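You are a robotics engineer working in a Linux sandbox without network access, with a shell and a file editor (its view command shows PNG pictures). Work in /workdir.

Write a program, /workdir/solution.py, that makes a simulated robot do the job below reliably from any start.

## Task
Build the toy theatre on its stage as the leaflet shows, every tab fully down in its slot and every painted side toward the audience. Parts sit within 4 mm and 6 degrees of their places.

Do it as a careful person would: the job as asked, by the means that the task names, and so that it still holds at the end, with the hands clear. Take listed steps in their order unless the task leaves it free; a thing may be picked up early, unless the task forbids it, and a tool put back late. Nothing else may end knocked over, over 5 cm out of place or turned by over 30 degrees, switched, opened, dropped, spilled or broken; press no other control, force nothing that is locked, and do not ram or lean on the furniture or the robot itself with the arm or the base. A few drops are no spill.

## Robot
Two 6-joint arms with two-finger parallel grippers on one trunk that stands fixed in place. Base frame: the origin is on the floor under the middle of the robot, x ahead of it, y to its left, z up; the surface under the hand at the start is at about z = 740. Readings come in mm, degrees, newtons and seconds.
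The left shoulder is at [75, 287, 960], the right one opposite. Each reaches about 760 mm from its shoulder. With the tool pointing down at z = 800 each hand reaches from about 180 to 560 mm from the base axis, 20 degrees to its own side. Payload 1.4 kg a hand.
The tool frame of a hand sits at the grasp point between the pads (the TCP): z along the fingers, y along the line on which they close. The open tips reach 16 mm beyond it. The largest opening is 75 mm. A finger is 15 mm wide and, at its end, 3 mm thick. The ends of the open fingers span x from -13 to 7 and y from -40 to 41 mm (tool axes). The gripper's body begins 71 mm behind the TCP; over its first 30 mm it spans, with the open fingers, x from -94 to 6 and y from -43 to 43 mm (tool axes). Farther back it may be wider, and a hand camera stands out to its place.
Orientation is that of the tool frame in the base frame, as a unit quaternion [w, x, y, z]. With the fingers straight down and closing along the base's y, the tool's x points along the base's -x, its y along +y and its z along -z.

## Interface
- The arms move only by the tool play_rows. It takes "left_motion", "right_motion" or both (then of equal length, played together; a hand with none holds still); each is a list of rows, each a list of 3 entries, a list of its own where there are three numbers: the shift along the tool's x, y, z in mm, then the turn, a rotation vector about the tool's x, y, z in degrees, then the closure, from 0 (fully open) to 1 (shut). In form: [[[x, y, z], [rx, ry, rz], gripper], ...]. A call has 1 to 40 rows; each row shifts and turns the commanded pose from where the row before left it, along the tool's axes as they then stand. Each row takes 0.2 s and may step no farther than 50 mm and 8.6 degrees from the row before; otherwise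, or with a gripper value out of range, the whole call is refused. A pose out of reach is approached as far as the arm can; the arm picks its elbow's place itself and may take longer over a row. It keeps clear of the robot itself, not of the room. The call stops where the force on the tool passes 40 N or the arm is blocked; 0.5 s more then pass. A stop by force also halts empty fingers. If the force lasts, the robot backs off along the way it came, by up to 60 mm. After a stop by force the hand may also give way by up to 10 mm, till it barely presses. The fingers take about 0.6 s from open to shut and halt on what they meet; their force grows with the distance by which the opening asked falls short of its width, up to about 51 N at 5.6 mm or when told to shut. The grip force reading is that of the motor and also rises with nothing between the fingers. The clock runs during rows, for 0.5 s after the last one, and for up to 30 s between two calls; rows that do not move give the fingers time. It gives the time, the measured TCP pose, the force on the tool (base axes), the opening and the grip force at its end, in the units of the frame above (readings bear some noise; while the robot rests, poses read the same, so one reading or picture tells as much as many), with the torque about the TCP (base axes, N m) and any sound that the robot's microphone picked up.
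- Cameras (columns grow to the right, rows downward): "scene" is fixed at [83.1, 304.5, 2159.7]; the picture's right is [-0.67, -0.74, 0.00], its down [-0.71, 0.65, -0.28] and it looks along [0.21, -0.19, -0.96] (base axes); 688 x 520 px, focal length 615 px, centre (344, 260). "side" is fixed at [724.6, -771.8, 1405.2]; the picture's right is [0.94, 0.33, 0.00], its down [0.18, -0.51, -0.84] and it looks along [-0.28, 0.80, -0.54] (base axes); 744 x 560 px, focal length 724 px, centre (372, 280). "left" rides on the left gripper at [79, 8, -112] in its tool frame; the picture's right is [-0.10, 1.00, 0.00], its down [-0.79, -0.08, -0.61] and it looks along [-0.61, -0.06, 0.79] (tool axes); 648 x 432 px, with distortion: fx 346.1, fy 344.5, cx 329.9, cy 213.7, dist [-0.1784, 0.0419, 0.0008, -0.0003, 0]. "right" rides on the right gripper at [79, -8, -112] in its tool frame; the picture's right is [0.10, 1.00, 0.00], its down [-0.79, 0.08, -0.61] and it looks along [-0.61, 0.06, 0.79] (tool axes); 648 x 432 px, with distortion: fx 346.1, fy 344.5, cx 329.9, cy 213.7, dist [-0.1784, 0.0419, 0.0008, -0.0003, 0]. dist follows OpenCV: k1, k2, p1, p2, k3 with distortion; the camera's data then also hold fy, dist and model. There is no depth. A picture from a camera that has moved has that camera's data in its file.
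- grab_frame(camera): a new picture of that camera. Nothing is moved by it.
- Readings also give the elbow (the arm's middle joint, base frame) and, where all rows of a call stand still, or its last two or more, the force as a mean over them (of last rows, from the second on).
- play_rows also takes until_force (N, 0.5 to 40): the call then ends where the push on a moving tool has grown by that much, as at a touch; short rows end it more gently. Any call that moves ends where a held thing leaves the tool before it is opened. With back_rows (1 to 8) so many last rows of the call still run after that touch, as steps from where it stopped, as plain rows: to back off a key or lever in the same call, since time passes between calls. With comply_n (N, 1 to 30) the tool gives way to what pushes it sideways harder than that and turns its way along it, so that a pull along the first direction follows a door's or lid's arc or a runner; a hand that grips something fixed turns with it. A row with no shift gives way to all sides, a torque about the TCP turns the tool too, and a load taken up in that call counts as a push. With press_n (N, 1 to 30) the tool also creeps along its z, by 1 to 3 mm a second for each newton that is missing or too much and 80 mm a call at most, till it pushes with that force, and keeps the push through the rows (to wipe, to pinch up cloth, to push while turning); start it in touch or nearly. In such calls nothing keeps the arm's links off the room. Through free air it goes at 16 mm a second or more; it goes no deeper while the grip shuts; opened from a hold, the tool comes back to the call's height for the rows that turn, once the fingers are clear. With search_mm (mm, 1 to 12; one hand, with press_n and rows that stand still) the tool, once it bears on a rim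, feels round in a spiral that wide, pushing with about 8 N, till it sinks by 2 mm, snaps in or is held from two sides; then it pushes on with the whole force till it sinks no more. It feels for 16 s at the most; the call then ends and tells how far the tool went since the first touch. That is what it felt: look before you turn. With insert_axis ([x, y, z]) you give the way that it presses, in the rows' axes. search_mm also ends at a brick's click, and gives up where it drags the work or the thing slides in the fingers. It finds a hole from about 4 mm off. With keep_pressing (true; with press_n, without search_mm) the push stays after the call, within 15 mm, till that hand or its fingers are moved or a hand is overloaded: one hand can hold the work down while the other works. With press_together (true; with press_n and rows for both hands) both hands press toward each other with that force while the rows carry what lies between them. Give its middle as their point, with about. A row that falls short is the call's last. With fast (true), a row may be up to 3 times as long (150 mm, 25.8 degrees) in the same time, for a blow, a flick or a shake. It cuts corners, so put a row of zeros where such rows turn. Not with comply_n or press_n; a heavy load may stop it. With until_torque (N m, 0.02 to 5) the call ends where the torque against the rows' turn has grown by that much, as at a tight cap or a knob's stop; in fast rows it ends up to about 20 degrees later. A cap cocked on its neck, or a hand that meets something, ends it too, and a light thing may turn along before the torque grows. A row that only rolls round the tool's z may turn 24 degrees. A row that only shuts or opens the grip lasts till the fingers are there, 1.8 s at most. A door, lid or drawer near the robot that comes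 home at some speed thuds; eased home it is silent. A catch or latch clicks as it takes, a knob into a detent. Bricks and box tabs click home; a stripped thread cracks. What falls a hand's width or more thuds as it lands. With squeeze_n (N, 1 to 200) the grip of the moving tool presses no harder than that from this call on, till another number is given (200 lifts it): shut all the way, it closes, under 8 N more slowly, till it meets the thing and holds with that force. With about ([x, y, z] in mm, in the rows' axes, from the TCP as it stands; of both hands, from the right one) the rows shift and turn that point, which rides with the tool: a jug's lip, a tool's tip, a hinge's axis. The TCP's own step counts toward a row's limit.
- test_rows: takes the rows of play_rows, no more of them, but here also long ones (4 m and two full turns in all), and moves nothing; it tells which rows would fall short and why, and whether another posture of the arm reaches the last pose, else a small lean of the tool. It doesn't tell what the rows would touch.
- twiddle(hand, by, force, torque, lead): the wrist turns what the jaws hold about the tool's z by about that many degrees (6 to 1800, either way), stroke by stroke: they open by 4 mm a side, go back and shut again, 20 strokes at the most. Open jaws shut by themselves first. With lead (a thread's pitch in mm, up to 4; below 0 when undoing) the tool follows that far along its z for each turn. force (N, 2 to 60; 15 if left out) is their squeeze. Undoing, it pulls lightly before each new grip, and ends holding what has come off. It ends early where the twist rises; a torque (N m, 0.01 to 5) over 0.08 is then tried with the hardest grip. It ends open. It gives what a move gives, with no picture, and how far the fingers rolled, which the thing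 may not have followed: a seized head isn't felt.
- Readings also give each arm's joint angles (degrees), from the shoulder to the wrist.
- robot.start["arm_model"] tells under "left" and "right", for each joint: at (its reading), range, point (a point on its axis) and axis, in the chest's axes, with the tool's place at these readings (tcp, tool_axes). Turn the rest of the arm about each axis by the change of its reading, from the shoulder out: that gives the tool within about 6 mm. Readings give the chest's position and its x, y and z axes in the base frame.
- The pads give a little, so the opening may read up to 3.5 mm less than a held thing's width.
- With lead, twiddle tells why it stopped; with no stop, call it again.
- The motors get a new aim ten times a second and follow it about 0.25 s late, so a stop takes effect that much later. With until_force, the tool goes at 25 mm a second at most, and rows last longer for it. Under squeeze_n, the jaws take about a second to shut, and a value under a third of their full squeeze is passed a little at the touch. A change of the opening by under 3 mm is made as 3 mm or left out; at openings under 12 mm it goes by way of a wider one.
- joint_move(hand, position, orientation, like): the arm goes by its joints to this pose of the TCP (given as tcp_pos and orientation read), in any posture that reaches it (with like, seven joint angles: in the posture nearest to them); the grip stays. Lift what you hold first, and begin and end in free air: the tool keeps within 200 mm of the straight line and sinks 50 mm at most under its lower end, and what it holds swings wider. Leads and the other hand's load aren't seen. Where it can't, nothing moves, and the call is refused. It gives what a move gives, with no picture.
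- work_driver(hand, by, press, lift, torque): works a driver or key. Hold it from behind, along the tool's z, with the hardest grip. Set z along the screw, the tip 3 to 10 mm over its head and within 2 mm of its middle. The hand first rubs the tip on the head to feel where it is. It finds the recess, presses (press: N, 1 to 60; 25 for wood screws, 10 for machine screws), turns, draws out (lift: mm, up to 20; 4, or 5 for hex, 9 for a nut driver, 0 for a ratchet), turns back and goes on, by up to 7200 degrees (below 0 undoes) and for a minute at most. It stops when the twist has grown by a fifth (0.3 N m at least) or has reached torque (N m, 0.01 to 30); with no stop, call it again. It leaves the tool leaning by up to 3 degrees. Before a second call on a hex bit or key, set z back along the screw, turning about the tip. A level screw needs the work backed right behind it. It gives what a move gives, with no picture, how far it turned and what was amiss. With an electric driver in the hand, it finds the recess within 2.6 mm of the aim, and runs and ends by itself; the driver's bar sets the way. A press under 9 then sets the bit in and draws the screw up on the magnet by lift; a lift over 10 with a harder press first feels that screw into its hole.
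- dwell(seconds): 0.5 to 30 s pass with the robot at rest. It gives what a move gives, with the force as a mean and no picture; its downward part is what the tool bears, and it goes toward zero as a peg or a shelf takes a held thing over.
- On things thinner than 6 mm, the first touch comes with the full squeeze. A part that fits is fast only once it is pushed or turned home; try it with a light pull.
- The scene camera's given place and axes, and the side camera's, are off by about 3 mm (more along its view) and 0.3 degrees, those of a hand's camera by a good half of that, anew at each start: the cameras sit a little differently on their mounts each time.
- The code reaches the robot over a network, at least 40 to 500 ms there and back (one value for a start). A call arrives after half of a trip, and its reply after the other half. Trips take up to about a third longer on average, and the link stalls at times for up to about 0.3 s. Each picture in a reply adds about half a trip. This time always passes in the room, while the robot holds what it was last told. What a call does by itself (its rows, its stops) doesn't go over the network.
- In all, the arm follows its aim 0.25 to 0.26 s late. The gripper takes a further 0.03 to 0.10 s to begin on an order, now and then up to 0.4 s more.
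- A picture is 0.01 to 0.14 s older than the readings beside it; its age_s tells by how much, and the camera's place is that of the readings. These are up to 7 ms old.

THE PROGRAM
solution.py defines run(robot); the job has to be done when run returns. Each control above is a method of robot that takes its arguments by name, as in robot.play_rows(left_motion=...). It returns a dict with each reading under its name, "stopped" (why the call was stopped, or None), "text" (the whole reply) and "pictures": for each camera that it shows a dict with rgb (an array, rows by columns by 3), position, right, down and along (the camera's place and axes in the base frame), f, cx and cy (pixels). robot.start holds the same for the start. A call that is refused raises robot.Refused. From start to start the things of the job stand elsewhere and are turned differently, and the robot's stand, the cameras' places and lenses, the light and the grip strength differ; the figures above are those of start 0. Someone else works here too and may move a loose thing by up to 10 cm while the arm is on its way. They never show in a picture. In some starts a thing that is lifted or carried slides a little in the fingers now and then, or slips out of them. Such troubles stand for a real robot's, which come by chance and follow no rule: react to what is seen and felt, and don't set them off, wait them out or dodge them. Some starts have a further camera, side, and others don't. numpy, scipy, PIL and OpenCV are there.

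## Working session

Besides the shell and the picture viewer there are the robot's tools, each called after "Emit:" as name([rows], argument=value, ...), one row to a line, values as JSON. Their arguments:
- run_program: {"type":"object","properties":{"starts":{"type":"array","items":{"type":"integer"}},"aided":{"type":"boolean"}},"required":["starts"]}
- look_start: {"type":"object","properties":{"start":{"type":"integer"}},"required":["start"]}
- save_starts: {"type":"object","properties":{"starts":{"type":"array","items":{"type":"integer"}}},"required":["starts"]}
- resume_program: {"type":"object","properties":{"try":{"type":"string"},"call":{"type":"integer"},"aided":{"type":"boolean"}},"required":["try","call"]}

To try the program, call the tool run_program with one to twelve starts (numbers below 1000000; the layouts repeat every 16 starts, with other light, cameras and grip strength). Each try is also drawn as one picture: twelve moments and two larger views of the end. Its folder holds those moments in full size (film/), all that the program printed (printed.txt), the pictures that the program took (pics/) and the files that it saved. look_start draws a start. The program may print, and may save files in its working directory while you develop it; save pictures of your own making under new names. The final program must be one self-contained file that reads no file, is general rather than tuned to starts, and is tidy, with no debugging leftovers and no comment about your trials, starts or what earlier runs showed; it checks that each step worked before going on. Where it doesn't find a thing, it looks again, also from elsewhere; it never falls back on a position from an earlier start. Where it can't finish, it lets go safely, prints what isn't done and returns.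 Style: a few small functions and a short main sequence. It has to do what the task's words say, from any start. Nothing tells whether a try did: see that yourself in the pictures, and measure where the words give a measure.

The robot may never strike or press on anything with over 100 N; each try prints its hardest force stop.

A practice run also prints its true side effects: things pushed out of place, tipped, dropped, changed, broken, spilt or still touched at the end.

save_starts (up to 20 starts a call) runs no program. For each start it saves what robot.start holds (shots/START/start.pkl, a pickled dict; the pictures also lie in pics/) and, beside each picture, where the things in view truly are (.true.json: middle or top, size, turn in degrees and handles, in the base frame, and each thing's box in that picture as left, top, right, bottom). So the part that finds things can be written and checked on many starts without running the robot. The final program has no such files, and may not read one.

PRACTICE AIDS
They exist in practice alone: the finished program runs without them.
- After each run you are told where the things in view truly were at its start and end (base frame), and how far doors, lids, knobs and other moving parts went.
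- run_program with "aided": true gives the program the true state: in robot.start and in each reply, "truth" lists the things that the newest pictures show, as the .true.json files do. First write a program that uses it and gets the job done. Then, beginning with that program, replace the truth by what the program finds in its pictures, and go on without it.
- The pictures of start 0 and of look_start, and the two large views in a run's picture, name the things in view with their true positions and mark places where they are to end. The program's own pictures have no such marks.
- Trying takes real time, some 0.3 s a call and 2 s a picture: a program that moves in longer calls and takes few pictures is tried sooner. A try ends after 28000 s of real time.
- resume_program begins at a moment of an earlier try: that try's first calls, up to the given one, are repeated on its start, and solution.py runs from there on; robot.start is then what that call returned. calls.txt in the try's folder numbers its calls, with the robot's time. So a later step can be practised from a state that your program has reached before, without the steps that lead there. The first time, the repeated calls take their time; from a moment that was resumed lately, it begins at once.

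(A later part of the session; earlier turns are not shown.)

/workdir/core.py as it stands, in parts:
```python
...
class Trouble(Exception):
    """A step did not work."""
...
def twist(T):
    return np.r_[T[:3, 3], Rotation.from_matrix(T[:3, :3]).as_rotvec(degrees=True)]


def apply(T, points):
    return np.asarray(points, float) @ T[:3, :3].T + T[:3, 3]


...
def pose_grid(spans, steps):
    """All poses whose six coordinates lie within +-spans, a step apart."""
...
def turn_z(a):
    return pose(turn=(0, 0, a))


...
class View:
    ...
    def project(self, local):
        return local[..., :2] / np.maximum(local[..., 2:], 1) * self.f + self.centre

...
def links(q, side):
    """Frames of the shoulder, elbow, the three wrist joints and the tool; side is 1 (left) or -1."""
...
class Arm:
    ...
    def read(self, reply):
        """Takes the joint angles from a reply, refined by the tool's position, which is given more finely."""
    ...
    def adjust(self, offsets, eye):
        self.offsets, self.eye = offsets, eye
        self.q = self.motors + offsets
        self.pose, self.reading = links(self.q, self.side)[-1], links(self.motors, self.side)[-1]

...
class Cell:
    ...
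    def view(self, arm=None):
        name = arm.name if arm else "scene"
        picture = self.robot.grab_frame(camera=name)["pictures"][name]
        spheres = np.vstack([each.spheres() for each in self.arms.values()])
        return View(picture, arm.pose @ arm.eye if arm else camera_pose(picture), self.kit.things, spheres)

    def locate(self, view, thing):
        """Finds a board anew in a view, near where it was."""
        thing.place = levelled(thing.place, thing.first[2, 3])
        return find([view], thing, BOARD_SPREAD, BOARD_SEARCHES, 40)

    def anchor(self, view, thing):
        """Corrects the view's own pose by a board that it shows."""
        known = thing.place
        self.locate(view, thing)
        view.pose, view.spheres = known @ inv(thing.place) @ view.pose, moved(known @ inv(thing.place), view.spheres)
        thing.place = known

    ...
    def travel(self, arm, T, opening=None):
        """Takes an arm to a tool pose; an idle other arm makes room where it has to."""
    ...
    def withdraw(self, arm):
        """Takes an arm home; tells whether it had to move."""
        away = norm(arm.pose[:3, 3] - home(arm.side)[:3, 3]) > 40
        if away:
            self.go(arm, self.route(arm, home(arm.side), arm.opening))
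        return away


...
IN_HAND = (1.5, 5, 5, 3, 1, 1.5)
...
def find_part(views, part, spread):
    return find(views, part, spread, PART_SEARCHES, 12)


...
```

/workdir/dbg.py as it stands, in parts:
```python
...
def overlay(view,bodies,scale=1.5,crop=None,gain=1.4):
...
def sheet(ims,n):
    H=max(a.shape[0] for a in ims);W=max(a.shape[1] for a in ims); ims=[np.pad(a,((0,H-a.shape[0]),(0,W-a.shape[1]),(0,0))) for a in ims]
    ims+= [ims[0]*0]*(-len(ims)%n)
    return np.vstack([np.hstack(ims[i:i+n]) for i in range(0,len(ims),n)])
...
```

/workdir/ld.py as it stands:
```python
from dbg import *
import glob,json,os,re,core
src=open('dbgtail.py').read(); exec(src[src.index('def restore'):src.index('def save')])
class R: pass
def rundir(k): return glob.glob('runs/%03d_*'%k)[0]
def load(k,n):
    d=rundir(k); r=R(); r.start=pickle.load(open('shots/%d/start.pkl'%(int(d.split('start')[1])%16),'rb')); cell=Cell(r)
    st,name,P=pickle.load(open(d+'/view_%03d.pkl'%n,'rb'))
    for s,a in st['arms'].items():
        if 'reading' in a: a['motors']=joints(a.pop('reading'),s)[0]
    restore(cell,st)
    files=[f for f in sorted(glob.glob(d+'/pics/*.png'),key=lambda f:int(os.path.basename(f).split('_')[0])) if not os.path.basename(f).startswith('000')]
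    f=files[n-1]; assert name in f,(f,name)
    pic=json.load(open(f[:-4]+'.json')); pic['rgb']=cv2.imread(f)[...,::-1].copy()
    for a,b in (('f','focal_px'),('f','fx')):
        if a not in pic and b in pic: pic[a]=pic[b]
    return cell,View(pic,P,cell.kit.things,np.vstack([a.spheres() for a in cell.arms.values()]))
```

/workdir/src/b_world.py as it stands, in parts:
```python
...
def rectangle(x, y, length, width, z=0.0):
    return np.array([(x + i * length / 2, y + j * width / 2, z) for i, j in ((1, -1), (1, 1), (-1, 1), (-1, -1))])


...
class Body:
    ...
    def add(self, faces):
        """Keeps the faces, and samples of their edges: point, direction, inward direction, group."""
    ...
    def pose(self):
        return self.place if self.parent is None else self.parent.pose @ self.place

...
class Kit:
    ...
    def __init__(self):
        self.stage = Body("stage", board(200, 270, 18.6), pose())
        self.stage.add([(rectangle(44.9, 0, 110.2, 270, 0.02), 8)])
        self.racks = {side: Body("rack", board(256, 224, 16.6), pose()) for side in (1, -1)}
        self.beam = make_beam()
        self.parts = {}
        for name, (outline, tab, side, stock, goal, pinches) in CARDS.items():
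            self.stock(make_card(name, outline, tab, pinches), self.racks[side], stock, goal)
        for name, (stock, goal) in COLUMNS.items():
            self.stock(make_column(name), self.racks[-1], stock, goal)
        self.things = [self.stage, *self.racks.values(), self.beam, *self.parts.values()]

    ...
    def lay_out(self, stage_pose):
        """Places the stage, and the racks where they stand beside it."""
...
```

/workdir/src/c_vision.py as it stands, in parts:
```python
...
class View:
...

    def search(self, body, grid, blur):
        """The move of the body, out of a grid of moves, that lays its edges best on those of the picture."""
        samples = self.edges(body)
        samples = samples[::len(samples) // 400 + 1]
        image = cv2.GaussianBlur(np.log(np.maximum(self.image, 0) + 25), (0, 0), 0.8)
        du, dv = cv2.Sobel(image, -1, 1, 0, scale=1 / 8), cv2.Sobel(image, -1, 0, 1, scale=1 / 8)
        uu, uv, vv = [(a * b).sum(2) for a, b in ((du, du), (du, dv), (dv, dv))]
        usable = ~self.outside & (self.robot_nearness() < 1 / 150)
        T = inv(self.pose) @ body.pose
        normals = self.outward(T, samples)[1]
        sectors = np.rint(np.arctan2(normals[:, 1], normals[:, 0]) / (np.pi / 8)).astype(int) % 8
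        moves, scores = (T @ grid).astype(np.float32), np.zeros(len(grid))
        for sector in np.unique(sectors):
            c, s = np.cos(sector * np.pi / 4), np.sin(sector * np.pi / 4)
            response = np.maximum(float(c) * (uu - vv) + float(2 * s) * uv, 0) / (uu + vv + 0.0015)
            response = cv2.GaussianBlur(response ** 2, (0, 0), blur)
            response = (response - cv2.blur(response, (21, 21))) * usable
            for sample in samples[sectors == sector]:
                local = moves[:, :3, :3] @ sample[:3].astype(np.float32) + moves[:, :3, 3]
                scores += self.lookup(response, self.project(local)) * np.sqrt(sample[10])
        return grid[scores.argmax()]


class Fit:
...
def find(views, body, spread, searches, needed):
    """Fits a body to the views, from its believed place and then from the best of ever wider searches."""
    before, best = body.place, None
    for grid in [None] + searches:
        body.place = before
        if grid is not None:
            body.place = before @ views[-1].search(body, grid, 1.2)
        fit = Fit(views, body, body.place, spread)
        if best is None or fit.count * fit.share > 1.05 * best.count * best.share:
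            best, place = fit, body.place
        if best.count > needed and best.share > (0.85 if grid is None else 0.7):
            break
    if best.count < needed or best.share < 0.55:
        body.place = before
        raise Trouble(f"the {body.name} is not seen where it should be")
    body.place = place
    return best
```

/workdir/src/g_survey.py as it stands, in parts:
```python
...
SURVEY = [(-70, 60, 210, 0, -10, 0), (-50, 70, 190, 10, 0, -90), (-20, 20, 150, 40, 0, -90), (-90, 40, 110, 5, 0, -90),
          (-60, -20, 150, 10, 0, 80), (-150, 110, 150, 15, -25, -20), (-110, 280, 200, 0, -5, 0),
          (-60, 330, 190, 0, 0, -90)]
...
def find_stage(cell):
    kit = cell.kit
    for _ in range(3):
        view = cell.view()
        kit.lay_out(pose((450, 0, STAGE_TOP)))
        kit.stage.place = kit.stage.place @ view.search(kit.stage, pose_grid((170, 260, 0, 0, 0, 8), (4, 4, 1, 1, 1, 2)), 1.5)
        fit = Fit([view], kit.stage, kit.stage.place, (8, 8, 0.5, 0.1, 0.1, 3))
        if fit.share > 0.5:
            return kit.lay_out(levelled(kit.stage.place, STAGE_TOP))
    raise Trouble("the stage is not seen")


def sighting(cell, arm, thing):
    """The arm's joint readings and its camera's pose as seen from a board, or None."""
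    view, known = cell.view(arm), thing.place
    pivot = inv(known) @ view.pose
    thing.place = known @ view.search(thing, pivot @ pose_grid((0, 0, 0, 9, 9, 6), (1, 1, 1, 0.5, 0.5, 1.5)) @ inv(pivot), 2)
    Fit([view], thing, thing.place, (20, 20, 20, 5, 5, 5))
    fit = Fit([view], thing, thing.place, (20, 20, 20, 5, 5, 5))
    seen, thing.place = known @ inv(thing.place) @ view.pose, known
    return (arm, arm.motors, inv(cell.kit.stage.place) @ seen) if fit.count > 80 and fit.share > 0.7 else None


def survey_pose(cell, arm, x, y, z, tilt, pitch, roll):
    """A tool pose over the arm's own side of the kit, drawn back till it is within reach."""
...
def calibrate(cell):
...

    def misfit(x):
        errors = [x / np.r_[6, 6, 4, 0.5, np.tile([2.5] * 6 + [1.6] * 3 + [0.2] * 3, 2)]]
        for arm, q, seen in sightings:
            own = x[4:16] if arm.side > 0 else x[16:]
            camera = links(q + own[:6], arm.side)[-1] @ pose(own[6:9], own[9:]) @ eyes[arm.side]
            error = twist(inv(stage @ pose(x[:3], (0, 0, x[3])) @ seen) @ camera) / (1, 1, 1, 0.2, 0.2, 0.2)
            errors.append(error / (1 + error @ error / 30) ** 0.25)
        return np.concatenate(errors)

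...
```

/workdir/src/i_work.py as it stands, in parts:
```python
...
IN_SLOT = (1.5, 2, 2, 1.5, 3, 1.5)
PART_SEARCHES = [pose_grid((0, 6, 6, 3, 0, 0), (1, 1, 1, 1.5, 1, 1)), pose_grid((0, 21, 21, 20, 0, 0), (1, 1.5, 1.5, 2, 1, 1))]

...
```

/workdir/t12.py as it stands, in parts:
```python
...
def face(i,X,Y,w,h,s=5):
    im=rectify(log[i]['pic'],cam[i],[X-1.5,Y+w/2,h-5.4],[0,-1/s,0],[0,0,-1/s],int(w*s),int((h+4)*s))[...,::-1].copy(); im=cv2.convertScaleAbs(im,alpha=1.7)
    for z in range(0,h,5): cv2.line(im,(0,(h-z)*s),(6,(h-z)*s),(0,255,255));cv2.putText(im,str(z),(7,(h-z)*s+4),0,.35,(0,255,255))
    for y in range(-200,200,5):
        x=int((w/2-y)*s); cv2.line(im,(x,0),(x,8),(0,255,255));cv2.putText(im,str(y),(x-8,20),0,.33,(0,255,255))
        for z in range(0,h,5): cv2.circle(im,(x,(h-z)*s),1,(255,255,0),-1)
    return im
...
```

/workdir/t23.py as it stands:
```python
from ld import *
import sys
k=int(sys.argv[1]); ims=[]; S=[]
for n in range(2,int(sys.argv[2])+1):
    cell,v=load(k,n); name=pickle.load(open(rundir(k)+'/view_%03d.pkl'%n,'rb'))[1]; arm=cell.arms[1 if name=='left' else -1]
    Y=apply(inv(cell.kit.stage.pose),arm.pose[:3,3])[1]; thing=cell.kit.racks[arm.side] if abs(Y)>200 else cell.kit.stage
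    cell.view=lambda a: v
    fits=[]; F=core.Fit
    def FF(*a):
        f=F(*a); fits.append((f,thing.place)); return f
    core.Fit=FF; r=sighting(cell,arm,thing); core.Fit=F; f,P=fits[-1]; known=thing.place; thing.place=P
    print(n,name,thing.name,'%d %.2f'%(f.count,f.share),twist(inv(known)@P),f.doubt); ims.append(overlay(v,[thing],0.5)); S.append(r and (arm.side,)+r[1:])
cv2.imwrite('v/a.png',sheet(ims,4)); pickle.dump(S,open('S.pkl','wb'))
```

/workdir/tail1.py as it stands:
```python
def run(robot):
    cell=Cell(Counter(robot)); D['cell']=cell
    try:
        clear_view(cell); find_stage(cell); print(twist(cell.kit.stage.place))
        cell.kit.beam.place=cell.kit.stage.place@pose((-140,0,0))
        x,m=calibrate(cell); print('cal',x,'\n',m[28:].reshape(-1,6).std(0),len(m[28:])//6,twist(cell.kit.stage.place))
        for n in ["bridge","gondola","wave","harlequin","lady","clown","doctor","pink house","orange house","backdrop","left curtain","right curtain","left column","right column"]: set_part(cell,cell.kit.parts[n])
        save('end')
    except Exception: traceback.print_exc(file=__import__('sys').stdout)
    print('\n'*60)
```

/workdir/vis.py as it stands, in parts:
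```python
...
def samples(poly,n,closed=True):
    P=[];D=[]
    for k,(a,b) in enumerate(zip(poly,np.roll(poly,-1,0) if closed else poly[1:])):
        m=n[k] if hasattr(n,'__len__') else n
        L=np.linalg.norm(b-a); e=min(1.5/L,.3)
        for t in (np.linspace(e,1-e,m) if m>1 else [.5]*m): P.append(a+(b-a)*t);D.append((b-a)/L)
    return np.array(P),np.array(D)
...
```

View /workdir/v/a.png

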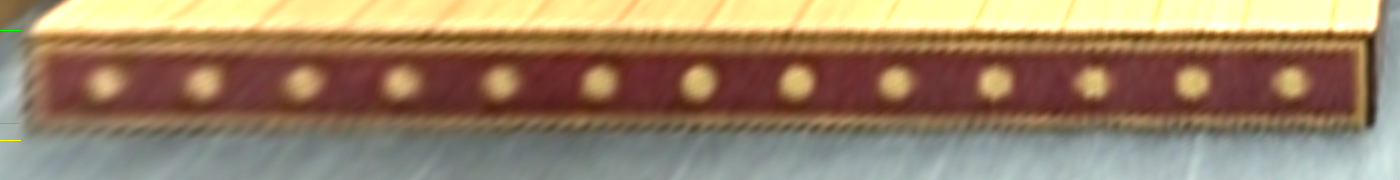

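```bash
cd /workdir && python3 - <<'E'
p='/workdir/src/b_world.py'; s=open(p).read()
s=s.replace('''        self.stage.add([(rectangle(44.9, 0, 110.2, 270, 0.02), 8)])
''','''        self.stage.add([(rectangle(44.9, 0, 110.2, 270, 0.02), 8)])
        bordered = (self.stage.samples[:, 0] < -99.9) & (self.stage.samples[:, 9] != 1)
        self.stage.samples = self.stage.samples[~bordered]
''')
open(p,'w').write(s)
p='/workdir/src/c_vision.py'; s=open(p).read()
s=s.replace('''    def search(self, body, grid, blur):
        """The move of the body, out of a grid of moves, that lays its edges best on those of the picture."""''','''    def scores(self, body, grid, blur):
        """How well the body's edges lie on those of the picture after each of a grid of moves."""''')
s=s.replace('''        return grid[scores.argmax()]

''','''        return scores


def search(views, body, grid, blur):
    body.place = body.place @ grid[sum(view.scores(body, grid, blur) for view in views).argmax()]

''')
s=s.replace("body.place = before @ views[-1].search(body, grid, 1.2)","search(views, body, grid, 1.2)")
open(p,'w').write(s)
p='/workdir/src/g_survey.py'; s=open(p).read()
s=s.replace("kit.stage.place = kit.stage.place @ view.search(kit.stage, pose_grid((170, 260, 0, 0, 0, 8), (4, 4, 1, 1, 1, 2)), 1.5)","search([view], kit.stage, pose_grid((170, 260, 0, 0, 0, 8), (4, 4, 1, 1, 1, 2)), 1.5)")
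s=s.replace("thing.place = known @ view.search(thing, pivot","search([view], thing, pivot")
a=s.index('    def misfit(x):')
s=s[:a]+'''    def stage_at(x):
        return turn_z(x[4]) @ stage @ pose(x[:3], (0, 0, x[3]))

    def errors_of(arm, x):
        own = x[5:17] if arm.side > 0 else x[17:]
        return own[:6], pose(own[6:9], own[9:]) @ eyes[arm.side]

    def misfit(x):
        misses = [x / np.r_[6, 6, 4, 0.5, 2, np.tile([2.5] * 6 + [1.6] * 3 + [0.2] * 3, 2)]]
        for arm, q, seen in sightings:
            offsets, eye = errors_of(arm, x)
            miss = twist(inv(stage_at(x) @ seen) @ links(q + offsets, arm.side)[-1] @ eye) / (1, 1, 1, 0.2, 0.2, 0.2)
            misses.append(miss / (1 + miss @ miss / 30) ** 0.25)
        return np.concatenate(misses)

    for side, arm in cell.arms.items():
        for numbers in SURVEY:
            T = survey_pose(cell, arm, *numbers)
            if T is not None:
                cell.travel(arm, T, 20)
                sightings += filter(None, [sighting(cell, arm, kit.racks[side] if numbers[1] > 200 else kit.stage)])
                found = least_squares(misfit, np.zeros(29)).x
                for each in cell.arms.values():
                    each.adjust(*errors_of(each, found))
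                kit.lay_out(stage_at(found))
        if sum(each is arm for each, _, _ in sightings) < 3:
            raise Trouble("a hand camera does not find the stage")
        cell.withdraw(arm)
    return found, misfit(found)


'''
open(p,'w').write(s)
p='/workdir/src/i_work.py'; s=open(p).read()
s=s.replace("pose_grid((0, 6, 6, 3, 0, 0), (1, 1, 1, 1.5, 1, 1))","pose_grid((2, 6, 6, 3, 0, 0), (1, 1, 1, 1.5, 1, 1))")
open(p,'w').write(s)
E
sed -i 's/m\[28:\]/m[29:]/g' tail1.py; cat dbgtail.py tail1.py > tail.py; ./build.sh tail.py; python3 t22.py; python3 t23.py 14 4
```

```text
84.64339240370987 0.8457204348543829
103.93861733008409 0.9662188840026483
131.0222416774411 0.9310170011978404
265.4434338413926 0.879084625519191
2 left stage 479 0.98 [  3.49 -11.13   2.28  -0.    -1.35  -2.18] [0.11 0.1  0.2  0.13 0.09 0.06]
3 left stage 408 1.00 [-4.4  13.01 -1.44 -0.16  1.2   2.04] [0.06 0.21 0.21 0.11 0.14 0.05]
4 left stage 243 1.00 [ 9.04 -8.04  2.8   0.15 -2.   -0.76] [0.11 0.26 0.21 0.12 0.09 0.08]
```

Emit:
run_program(starts=[13])

```text
start 13: the program ran to its end; ended at 916 s after 394 calls; force stops 0; side effects: th curtain l is still touched; picture: runs/015_start13/film.png
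truly, at the start (base frame, mm): toy stage middle [431.0, 18.0, 760.0], turned -91.0 degrees; cream bridge middle [411.0, 351.0, 795.0], turned -91.0 degrees; black gondola middle [354.0, 249.0, 781.0], turned -91.0 degrees; teal wave strip middle [300.0, 344.0, 771.0], turned -91.0 degrees; red harlequin figure middle [346.0, -291.0, 791.0], turned -91.0 degrees; pink lady figure middle [345.0, -347.0, 791.0], turned -91.0 degrees; white clown figure middle [348.0, -179.0, 794.0], turned -91.0 degrees; black doctor figure middle [347.0, -235.0, 792.0], turned -91.0 degrees; orange house middle [464.0, 230.0, 822.0], turned -91.0 degrees; pink house middle [465.0, 320.0, 822.0], turned -91.0 degrees; blue backdrop middle [522.0, 299.0, 829.0], turned -91.0 degrees; left red curtain middle [512.0, -195.0, 822.0], turned -91.0 degrees; right red curtain middle [511.0, -275.0, 822.0], turned -91.0 degrees; gold mask crest middle [291.0, -262.0, 784.0], turned -91.0 degrees; striped column middle [456.0, -309.0, 829.0], turned -91.0 degrees; striped column middle [455.0, -356.0, 829.0], turned -91.0 degrees
truly, at the end (base frame, mm): toy stage middle [431.0, 18.0, 760.0], turned -91.0 degrees; cream bridge middle [489.0, 18.0, 800.0], turned -91.0 degrees; black gondola middle [461.0, 17.0, 786.0], turned -91.0 degrees; teal wave strip middle [433.0, 18.0, 776.0], turned -91.0 degrees; red harlequin figure middle [405.0, 73.0, 796.0], turned -91.0 degrees; pink lady figure middle [405.0, 36.0, 796.0], turned -92.0 degrees; white clown figure middle [404.0, 0.0, 799.0], turned -91.0 degrees; black doctor figure middle [404.0, -36.0, 797.0], turned -92.0 degrees; orange house middle [490.0, 102.0, 827.0], turned -91.0 degrees; pink house middle [487.0, -66.0, 827.0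], turned -91.0 degrees; blue backdrop middle [517.0, 17.0, 834.0], turned -91.0 degrees; left red curtain middle [378.0, 111.0, 860.0], turned -91.0 degrees; right red curtain middle [508.0, -275.0, 822.0], turned -91.0 degrees; gold mask crest middle [289.0, -262.0, 784.0], turned -91.0 degrees; striped column middle [453.0, -309.0, 829.0], turned -91.0 degrees; striped column middle [452.0, -356.0, 829.0], turned -91.0 degrees
0.8 -3.2  2.6 -0.2 -0.3 -0.2]
       loc v141 stage n139 0.92 d[0.18, 0.19, 0.19] at[ 0.3  2.1  0.7  0.2 -0.2  0.1]
     fit#58 v141 backdrop n105 0.92 d[0.19, 0.24, 0.37] mv[ 0.2 -0.1  0.6 -0.1 -0.1 -0. ]
       tab 0.89 h 15.6 [ 0.6 -0.4  3.6 -0.1 -0.1 -0.3]
       loc v142 stage n219 0.93 d[0.15, 0.26, 0.49] at[ 0.2 -3.   2.3 -0.2  0.  -0.3]
       loc v143 stage n141 0.92 d[0.15, 0.19, 0.18] at[ 0.3  2.1  0.9  0.2 -0.2  0.1]
     fit#59 v143 backdrop n114 0.93 d[0.24, 0.22, 0.32] mv[-0.1  0.5 -1.2  0.4  0.1 -0. ]
       tab 0.48 h 8.4 [ 0.3 -0.1 -3.6  0.2 -0.2 -0.2]
       grip 29.0 29.2
       loc v144 stage n211 0.91 d[0.15, 0.24, 0.47] at[ 0.8 -3.1  2.3 -0.1 -0.2 -0.3]
       loc v145 stage n140 0.92 d[0.17, 0.19, 0.18] at[ 0.7  2.1  1.2  0.2 -0.2  0.1]
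     fit#60 v145 backdrop n268 0.90 d[0.12, 0.17, 0.17] mv[ 0.1 -0.3  0.3 -0.1 -0.  -0.1]
   released [ 0.1 -0.3  0.3 -0.1 -0.  -0.1]
== left curtain t852 c381 p145 right -> stage[-54.   96.6] cost 8.7 pinch(2,90) z=(0.00,0.64,-0.77) open [29.0, 29.0]
       loc v146 rack n54 0.98 d[0.81, 1.76, 1.93] at[-2.7 -1.1 -0.1 -0.1 -0.2 -0.1]
       settle [-0.8  0.6  0.6] way [ 1  1  1 -1  1  1] trim [-0.13, 0.34, -0.63, -0.64, 0.25, -0.17]
       grip 0 2.2
   ! left hand out of reach, approached as far as the arm can row 2 (row 2: the arm would meet the robot's body; short by 12.0 mm and 0.0 degr
Traceback (most recent call last):
  File "solution.py", line 1121, in run
    for n in ["bridge","gondola","wave","harlequin","lady","clown","doctor","pink house","orange house","backdrop","left curtain","right curtain","left column","right column"]: set_part(cell,cell.kit.parts[n])
                                                                                                                                                                                 ~~~~~~~~^^^^^^^^^^^^^^^^^^^^^^^^
  File "solution.py", line 1034, in set_part
    insert(cell, arm, part, holder, slot)
    ~~~~~~^^^^^^^^^^^^^^^^^^^^^^^^^^^^^^^
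  File "solution.py", line 997, in insert
    take_post(cell, cell.arms[-arm.side], part, holder)
    ~~~~~~~~~^^^^^^^^^^^^^^^^^^^^^^^^^^^^^^^^^^^^^^^^^^
  File "solution.py", line 947, in take_post
    cell.go(watcher, next(filter(None, paths), None))
    ~~~~~~~^^^^^^^^^^^^^^^^^^^^^^^^^^^^^^^^^^^^^^^^^^
  File "solution.py", line 751, in go
    raise Trouble(stop)
<run_path>.Trouble: left hand out of reach, approached as far as the arm can
```

```bash
cd /workdir
grep -v "loc v\|settle\|grip " runs/015_start13/printed.txt | cut -c1-125 | grep -v "^$" | sed 's/  */ /g' | awk '/fit#/{printf "%s %s %s %s|",$1,$4,$5,$0~/x/?"":""; next} /tab/{printf " tab %s h%s;",$2,$4; next} {print ""; print}' | grep -v "^$" | head -60; grep "out of reach" runs/015_start13/printed.txt; tail -5 runs/015_start13/calls.txt
```

```text
[428.3 19.9 771. 0. 0. -0.9]
cal [ 5.2 -2.3 -0.7 0.2 1.6 -2.2 -0.4 0.9 1. -0.6 1.8 -0.9 1.9 -0. 0. -0.1 -0. 2. -0.3 0.5 -3.1 0.8 0.3 1.8 
 [0.6 1. 0.5 1. 0.8 0.6] 14 [432.8 29.9 770.3 0. 0. 0.9]
== bridge t122 c37 p15 left -> stage[58. 0.] cost 7.4 pinch(0,50) z=(-0.00,-0.50,-0.87) open [29.0, 29.0]
fit#1 n102 0.84 | tab 0.79 h17.1;fit#2 n96 0.86 | tab 1.12 h17.0; tab 0.56 h15.7;fit#3 n86 0.88 | tab 0.63 h15.8;fit#4 n84 0.88 | tab 0.33 h8.0;fit#5 n102 0.79 |
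 released [0.3 0.4 0.3 0. 0.1 0.1]
== gondola t179 c64 p26 left -> stage[30. 0.] cost 9.2 pinch(2,28) z=(-0.00,-0.50,-0.87) open [29.0, 15.0]
fit#6 n55 0.81 | tab 0.83 h16.3; tab 1.50 h14.5; tab 0.28 h16.2;fit#7 n59 0.80 | tab 0.80 h16.0;fit#8 n43 0.72 | tab 0.90 h7.4;fit#9 n98 0.77 |
 released [-0. -0.1 -0.2 0.3 -0.1 0.1]
== wave t253 c93 p35 left -> stage[2. 0.] cost 8.2 pinch(0,16) z=(-0.00,-0.00,-1.00) open [29.0, 29.0]
fit#10 n79 0.82 | tab 1.09 h15.4; tab 1.21 h15.8; tab 0.89 h16.7;fit#11 n77 0.79 | tab 0.90 h16.1; tab 0.91 h16.4; tab 1.19 h16.3; tab 0.53 h16.1;fit#12 n75 0.79 | tab 0.27 h16.2;fit#13 n63 0.78 | tab 0.44 h9.5;fit#14 n101 0.77 |
 released [-0.8 7.5 -1.4 0. 2.8 -0. ]
== harlequin t339 c127 p46 right -> stage[-26. 54.] cost 6.9 pinch(0,36) z=(0.00,0.50,-0.87) open [29.0, 29.0]
fit#15 n38 0.90 | tab 0.68 h17.4;fit#16 n24 0.71 | tab 1.26 h18.5; tab 0.43 h16.2;fit#17 n31 0.76 | tab 0.31 h15.8;fit#18 n24 0.73 | tab 0.18 h7.0;fit#19 n75 0.87 |
 released [-0.2 0.7 0.1 0.5 -0.4 0.1]
== lady t417 c157 p57 right -> stage[-26. 18.] cost 6.6 pinch(0,36) z=(0.00,0.34,-0.94) open [29.0, 29.0]
fit#20 n28 0.93 | tab 0.71 h15.3;fit#21 n33 0.85 | tab 1.14 h15.8; tab 0.90 h16.2; tab 0.33 h16.1;fit#22 n30 0.83 | tab 0.54 h15.0;fit#23 n32 0.76 | tab 0.67 h11.0; tab 1.17 h16.8; tab 1.03 h16.3; tab 0.50 h14.6;fit#24 n28 0.78 | tab 0.67 h15.5;fit#25 n33 0.77 | tab 1.24 h11.0; tab 0.23 h15.6;fit#26 n28 0.78 | tab 1.17 h16.6;fit#27 n27 0.84 | tab 0.56 h11.2; tab 1.44 h16.2; tab 1.02 h17.3; tab 0.56 h16.7;fit#28 n25 0.69 | tab 0.49 h16.4;fit#29 n25 0.78 | tab 0.72 h10.8; tab 0.50 h15.4;fit#30 n26 0.81 | tab 0.01 h15.3;fit#31 n26 0.72 | tab 1.00 h10.0;fit#32 n65 0.80 |
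 released [-0.1 -0.5 0.2 0.4 -0.1 -0.1]
== clown t510 c217 p84 right -> stage[-26. -18.] cost 6.2 pinch(0,44) z=(0.00,0.34,-0.94) open [29.0, 29.0]
fit#33 n35 0.81 | tab 0.26 h15.9;fit#34 n33 0.80 | tab 0.59 h18.1;fit#35 n30 0.81 | tab 1.69 h11.3; tab 0.75 h17.3;fit#36 n46 0.90 | tab 1.00 h14.6;fit#37 n38 0.83 | tab 0.77 h9.6;fit#38 n66 0.84 |
 released [-0.4 -0.5 -0.5 0.4 0. 1. ]
== doctor t563 c248 p97 right -> stage[-26. -54.] cost 6.0 pinch(0,44) z=(0.00,0.17,-0.98) open [29.0, 29.0]
fit#39 n44 0.85 | tab 0.64 h16.7;fit#40 n32 0.73 | tab 1.14 h19.3; tab 0.29 h16.1;fit#41 n28 0.74 | tab 0.65 h13.8;fit#42 n26 0.84 | tab 1.50 h14.3; tab 0.82 h15.6; tab 0.80 h16.1; tab 0.39 h16.7;fit#43 n27 0.84 | tab 0.34 h14.0;fit#44 n28 0.87 | tab 1.08 h9.4;fit#45 n77 0.79 |
 released [-0.5 0.5 -0. 1.8 -0.3 0.4]
== pink house t622 c284 p112 left -> stage[ 58. -84.] cost 9.6 pinch(14,75) z=(-0.00,-0.64,-0.77) open [29.0, 29.0]
fit#46 hou n79 | tab 1.01 h16.3; tab 1.65 h16.4; tab 0.39 h16.0;fit#47 hou n70 | tab 1.11 h15.4; tab 1.16 h13.3; tab 0.97 h16.8; tab 0.45 h15.9;fit#48 hou n71 | tab 0.50 h15.9;fit#49 hou n64 | tab 0.82 h8.5;fit#50 hou n96 |
 released [ 0.2 0.8 -1.3 0.9 0. -0.3]
== orange house t727 c320 p123 left -> stage[58. 84.] cost 7.4 pinch(0,100) z=(-0.00,-0.50,-0.87) open [29.0, 29.0]
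fit#51 h n114 | tab 1.27 h17.0; tab 1.22 h16.0; tab 1.40 h16.6;fit#52 h n108 | tab 1.23 h16.3; tab 1.71 h14.7; tab 0.91 h18.3; tab 1.26 h16.9;fit#53 h n98 | tab 1.47 h17.3; tab 1.55 h16.6; tab 0.68 h14.6;fit#54 h n106 | tab 1.06 h14.2;fit#55 h n102 | tab 0.84 h8.8;fit#56 h n121 |
 released [ 0.2 0. -0.8 -0.3 0. 0. ]
== backdrop t790 c354 p136 left -> stage[86. 0.] cost 13.0 pinch(0,126) z=(0.00,-0.34,-0.94) open [29.0, 29.0]
fit#57 n127 0.95 | tab 1.64 h10.6; tab 1.33 h12.1; tab 0.31 h15.3;fit#58 n105 0.92 | tab 0.89 h15.6;fit#59 n114 0.93 | tab 0.48 h8.4;fit#60 n268 0.90 |
 released [ 0.1 -0.3 0.3 -0.1 -0. -0.1]
== left curtain t852 c381 p145 right -> stage[-54. 96.6] cost 8.7 pinch(2,90) z=(0.00,0.64,-0.77) open [29.0, 29.0]
 ! left hand out of reach, approached as far as the arm can row 2 (row 2: the arm would meet the robot's body; short by 12.
Traceback (most recent call last):
 File "solution.py", line 1121, in run
 for n in ["bridge","gondola","wave","harlequin","lady","clown","doctor","pink house","orange house","backdrop","left curt
 
 File "solution.py", line 1034, in set_part
 insert(cell, arm, part, holder, slot)
 ~~~~~~^^^^^^^^^^^^^^^^^^^^^^^^^^^^^^^
 File "solution.py", line 997, in insert
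 take_post(cell, cell.arms[-arm.side], part, holder)
 ~~~~~~~~~^^^^^^^^^^^^^^^^^^^^^^^^^^^^^^^^^^^^^^^^^^
 File "solution.py", line 947, in take_post
 cell.go(watcher, next(filter(None, paths), None))
 ~~~~~~~^^^^^^^^^^^^^^^^^^^^^^^^^^^^^^^^^^^^^^^^^^
 File "solution.py", line 751, in go
 raise Trouble(stop)
<run_path>.Trouble: left hand out of reach, approached as far as the arm can
   ! left hand out of reach, approached as far as the arm can row 2 (row 2: the arm would meet the robot's body; short by 12.0 mm and 0.0 degr
<run_path>.Trouble: left hand out of reach, approached as far as the arm can
390 891.4 s play_rows
391 901.2 s play_rows
392 905.2 s play_rows
393 915.1 s play_rows
394 916.1 s play_rows
```

View /workdir/runs/015_start13/film.png

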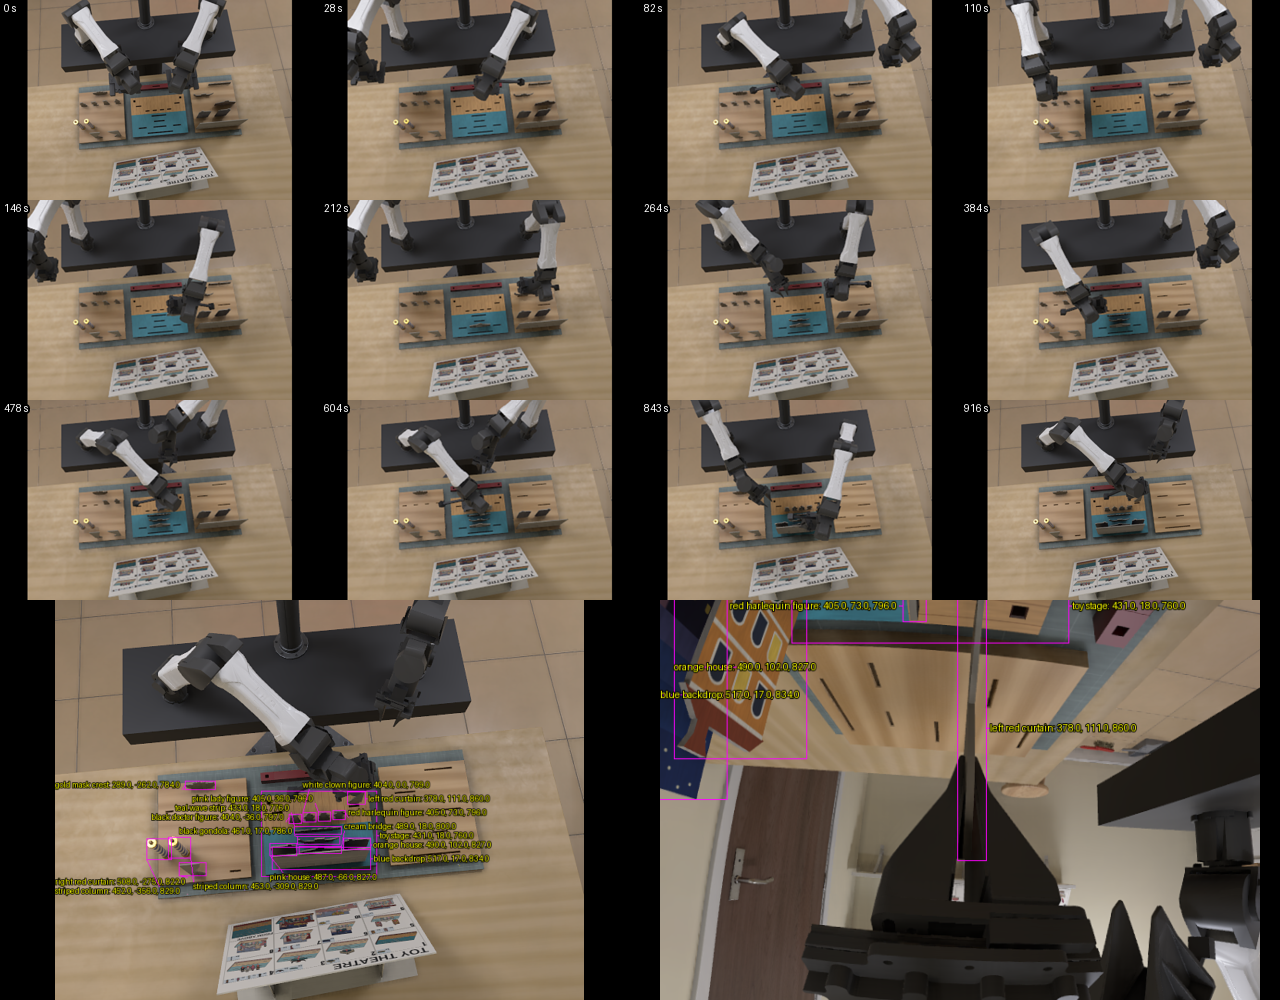

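```bash
cd /workdir && awk '/== lady/,/== clown/' runs/015_start13/printed.txt | grep -v "loc v" | cut -c1-130 | head -32;  awk '/== doctor/,/== pink/' runs/015_start13/printed.txt | grep -v "loc v"| cut -c1-130
```

```text
== lady t417 c157 p57 right -> stage[-26.  18.] cost 6.6 pinch(0,36) z=(0.00,0.34,-0.94) open [29.0, 29.0]
       settle [-1.8  2.3 -0.9] way [ 1  1  1 -1  1  1] trim [-0.34, 0.25, -0.67, -0.56, 0.11, -0.7]
       grip 0 2.2
       settle [1.3 0.1 0.4] way [ 1  1  1 -1  1  1] trim [-0.14, -0.1, 0.17, 0.05, -0.07, -0.22]
     fit#20 v60 lady n28 0.93 d[0.37, 0.3, 0.47] mv[-0.5  1.3 -0.1  1.   0.1 -0.1]
       settle [-0.4 -0.9 -0.7] way [ 1  1  1 -1  1  1] trim [-0.1, -0.02, -0.06, -0.1, -0.01, -0.28]
       tab 0.71 h 15.3 [-0.5 -0.7  3.3  0.1  0.1 -0.2]
     fit#21 v62 lady n33 0.85 d[0.27, 0.28, 0.42] mv[-0.4  0.2  0.1  0.7  0.6  1.1]
       tab 1.14 h 15.8 [-1.   0.1  3.8  0.9  0.7  1. ]
       settle [-0.2  0.6  0.2] way [ 1  1  1 -1  1  1] trim [-0.1, 0.04, -0.15, -0.2, 0.04, -0.29]
       tab 0.90 h 16.2 [-0.1  0.9  4.2  0.3 -0.   0. ]
       settle [-0.  -0.4  0.1] way [ 1  1  1 -1  1  1] trim [-0.11, 0.11, -0.29, -0.3, 0.0, -0.25]
       tab 0.33 h 16.1 [ 0.2 -0.3  4.1  0.  -0.2  0.1]
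     fit#22 v64 lady n30 0.83 d[0.17, 0.28, 0.42] mv[-0.3 -0.1 -0.3  0.4  0.4  1.1]
       tab 0.54 h 15.0 [ 0.3 -0.5  3.   0.5  0.2  1.1]
     fit#23 v66 lady n32 0.76 d[0.13, 0.27, 0.49] mv[-0.1  0.2 -0.5  0.   0.   0.5]
       tab 0.67 h 11.0 [ 0.4  0.2 -1.   0.5  0.2  1.5]
       settle [0.7 1.1 0.8] way [ 1  1  1 -1  1  1] trim [-0.11, 0.03, -0.07, -0.16, 0.03, -0.22]
       tab 1.17 h 16.8 [0.7 1.2 4.8 0.  0.1 0.1]
       settle [-0.2  0.9  0.3] way [ 1  1  1 -1  1  1] trim [-0.14, -0.0, -0.01, -0.13, 0.03, -0.2]
       tab 1.03 h 16.3 [-0.1  1.   4.3  0.  -0.   0.2]
       settle [-0.6  0.  -1.4] way [ 1  1  1 -1  1  1] trim [-0.17, -0.01, -0.08, -0.19, -0.0, -0.17]
       tab 0.50 h 14.6 [-0.5  0.   2.6 -0.1 -0.1  0.2]
     fit#24 v68 lady n28 0.78 d[0.19, 0.32, 0.42] mv[ 0.1 -0.   1.1  0.6 -0.2  0.1]
       tab 0.67 h 15.5 [-0.6  0.1  3.5  0.4 -0.3  0.2]
     fit#25 v70 lady n33 0.77 d[0.11, 0.28, 0.51] mv[-0.  -0.  -1.  -0.  -0.   0.3]
       tab 1.24 h 11.0 [ 0.2  1.2 -1.   0.5 -0.5  0.5]
       settle [ 0.2 -0.2 -0.4] way [ 1  1  1 -1  1  1] trim [-0.15, -0.03, -0.07, -0.2, -0.0, -0.18]
       tab 0.23 h 15.6 [ 0.2 -0.1  3.6 -0.   0.  -0.1]
     fit#26 v72 lady n28 0.78 d[0.13, 0.25, 0.57] mv[ 0.1 -0.3  1.4 -1.9 -0.1 -0. ]
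       tab 1.17 h 16.6 [ 0.2 -1.2  4.6 -1.8  0.1 -0.2]
     fit#27 v74 lady n27 0.84 d[0.19, 0.27, 0.64] mv[-0.1 -0.1 -1.6  0.5  0.1  0.2]
== doctor t563 c248 p97 right -> stage[-26. -54.] cost 6.0 pinch(0,44) z=(0.00,0.17,-0.98) open [29.0, 29.0]
       settle [-1.8  1.3 -2.2] way [ 1  1  1 -1  1  1] trim [-0.28, -0.31, -0.23, -0.29, 0.22, -0.19]
       grip 0 2.2
       settle [0.1 1.3 0.7] way [ 1  1  1 -1  1  1] trim [-0.26, -0.14, -0.0, -0.2, -0.0, -0.36]
     fit#39 v100 doctor n44 0.85 d[0.25, 0.35, 0.48] mv[-0.5  2.   0.3  0.5  0.5 -0.3]
       settle [0.7 0.3 0.7] way [ 1  1  1 -1  1  1] trim [-0.24, -0.19, 0.16, -0.08, 0.04, -0.33]
       tab 0.64 h 16.7 [0.6 0.4 4.7 0.1 0.1 0. ]
     fit#40 v102 doctor n32 0.73 d[0.27, 0.36, 0.71] mv[-0.1 -0.   2.6  0.7  0.2  0.5]
       tab 1.14 h 19.3 [0.4 1.1 7.3 0.8 0.3 0.6]
       settle [-0.3 -0.5  0.1] way [ 1  1  1 -1  1  1] trim [-0.21, -0.11, 0.02, -0.17, 0.12, -0.24]
       tab 0.29 h 16.1 [-0.3 -0.2  4.1  0.3  0.   0.2]
     fit#41 v104 doctor n28 0.74 d[0.23, 0.35, 0.69] mv[-0.2 -0.1 -2.2  0.9  0.2  0.4]
       tab 0.65 h 13.8 [-0.6 -0.3  1.8  1.1  0.2  0.6]
     fit#42 v106 doctor n26 0.84 d[0.22, 0.43, 0.96] mv[-0.3  0.7  2.7  0.3  0.3  0.6]
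       tab 1.50 h 14.3 [0.2 1.5 2.3 1.6 0.3 1.2]
       settle [ 0.7  0.8 -0.4] way [ 1  1  1 -1  1  1] trim [-0.21, -0.18, 0.11, -0.15, 0.12, -0.24]
       tab 0.82 h 15.6 [ 0.8  0.8  3.6  0.  -0.   0. ]
       settle [-0.1  0.8  0.1] way [ 1  1  1 -1  1  1] trim [-0.23, -0.21, 0.19, -0.11, 0.13, -0.26]
       tab 0.80 h 16.1 [-0.1  0.8  4.1  0.   0.1 -0. ]
       settle [0.1 0.2 0.7] way [ 1  1  1 -1  1  1] trim [-0.23, -0.17, 0.16, -0.14, 0.14, -0.25]
       tab 0.39 h 16.7 [ 0.3  0.4  4.7  0.1 -0.1  0. ]
     fit#43 v108 doctor n27 0.84 d[0.28, 0.41, 0.97] mv[ 0.2 -0.7 -2.8  0.8 -0.1  0.1]
       tab 0.34 h 14.0 [ 0.3 -0.2  2.   1.  -0.2  0.2]
     fit#44 v110 doctor n28 0.87 d[0.2, 0.49, 0.68] mv[-0.1  0.2  3.1 -0.4 -0.1  0.9]
       tab 1.08 h 9.4 [-0.9  0.4 -2.6  0.4 -0.1  1.1]
       grip 29.0 29.2
     fit#45 v112 doctor n77 0.79 d[0.15, 0.47, 0.4] mv[-0.5  0.5 -0.   1.8 -0.3  0.4]
   released [-0.5  0.5 -0.   1.8 -0.3  0.4]
== pink house t622 c284 p112 left -> stage[ 58. -84.] cost 9.6 pinch(14,75) z=(-0.00,-0.64,-0.77) open [29.0, 29.0]
```

```bash
cd /workdir && cat > zoom.py <<'E'
from ld import *
import sys
def zoom(v,part,half=45,scale=5,extra=[]):
    c=v.project(apply(inv(v.pose)@part.pose,(0,0,15))); c=np.clip(c,half,v.size-half-1).astype(int)
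    return overlay(v,[part]+extra,scale,(c[0]-half,c[1]-half,c[0]+half,c[1]+half))
def pair(k,n,name):
    cell,other=load(k,n); _,own=load(k,n-1); own.things=cell.kit.things; part=cell.kit.parts[name]; st=cell.kit.stage
    cell.locate(own,st); cell.anchor(other,st); return cell,own,other,part
if __name__=='__main__':
    k=int(sys.argv[1]); A=[];B=[]
    for a in sys.argv[2:]:
        n,name=a.split(':'); cell,own,other,part=pair(k,int(n),name); p0=part.place
        f=find_part([own,other],part,IN_HAND); print(n,f.count,f.share,f.doubt,twist(inv(p0)@part.place),twist(inv(part.goal[0].pose@part.goal[1])@part.pose),apply(inv(part.pose),other.pose[:3,3]))
        A.append(zoom(own,part,100,2.1,[cell.kit.stage])); B.append(zoom(other,part,42,5,[cell.kit.stage]))
    cv2.imwrite('v/a.png',sheet(A+B,len(A)))
E
python3 zoom.py 15 66:lady 102:doctor 104:doctor 106:doctor
```

```text
66 32.0 0.7619047437641728 [0.13 0.27 0.49 1.24 0.53 0.66] [-0.13  0.2  -0.52  0.01  0.02  0.47] [ 0.46  0.07 10.96  0.49  0.17  1.55] [-291.12   71.09  201.3 ]
102 32.0 0.7272727107438021 [0.27 0.36 0.71 1.39 0.6  1.11] [-0.12 -0.02  2.57  0.7   0.25  0.47] [ 0.45  0.97 19.26  0.83  0.31  0.56] [-256.47  162.71  188.89]
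104 28.0 0.7368420858725767 [0.23 0.35 0.69 1.69 0.52 1.11] [-0.17 -0.07 -2.2   0.94  0.21  0.36] [-0.51 -0.58 13.84  1.14  0.24  0.55] [-255.74  164.45  193.77]
106 26.0 0.8387096503642049 [0.22 0.43 0.96 1.81 0.54 1.03] [-0.33  0.74  2.7   0.3   0.32  0.65] [ 0.23  1.16 14.25  1.58  0.35  1.21] [-254.75  168.03  191.43]
```

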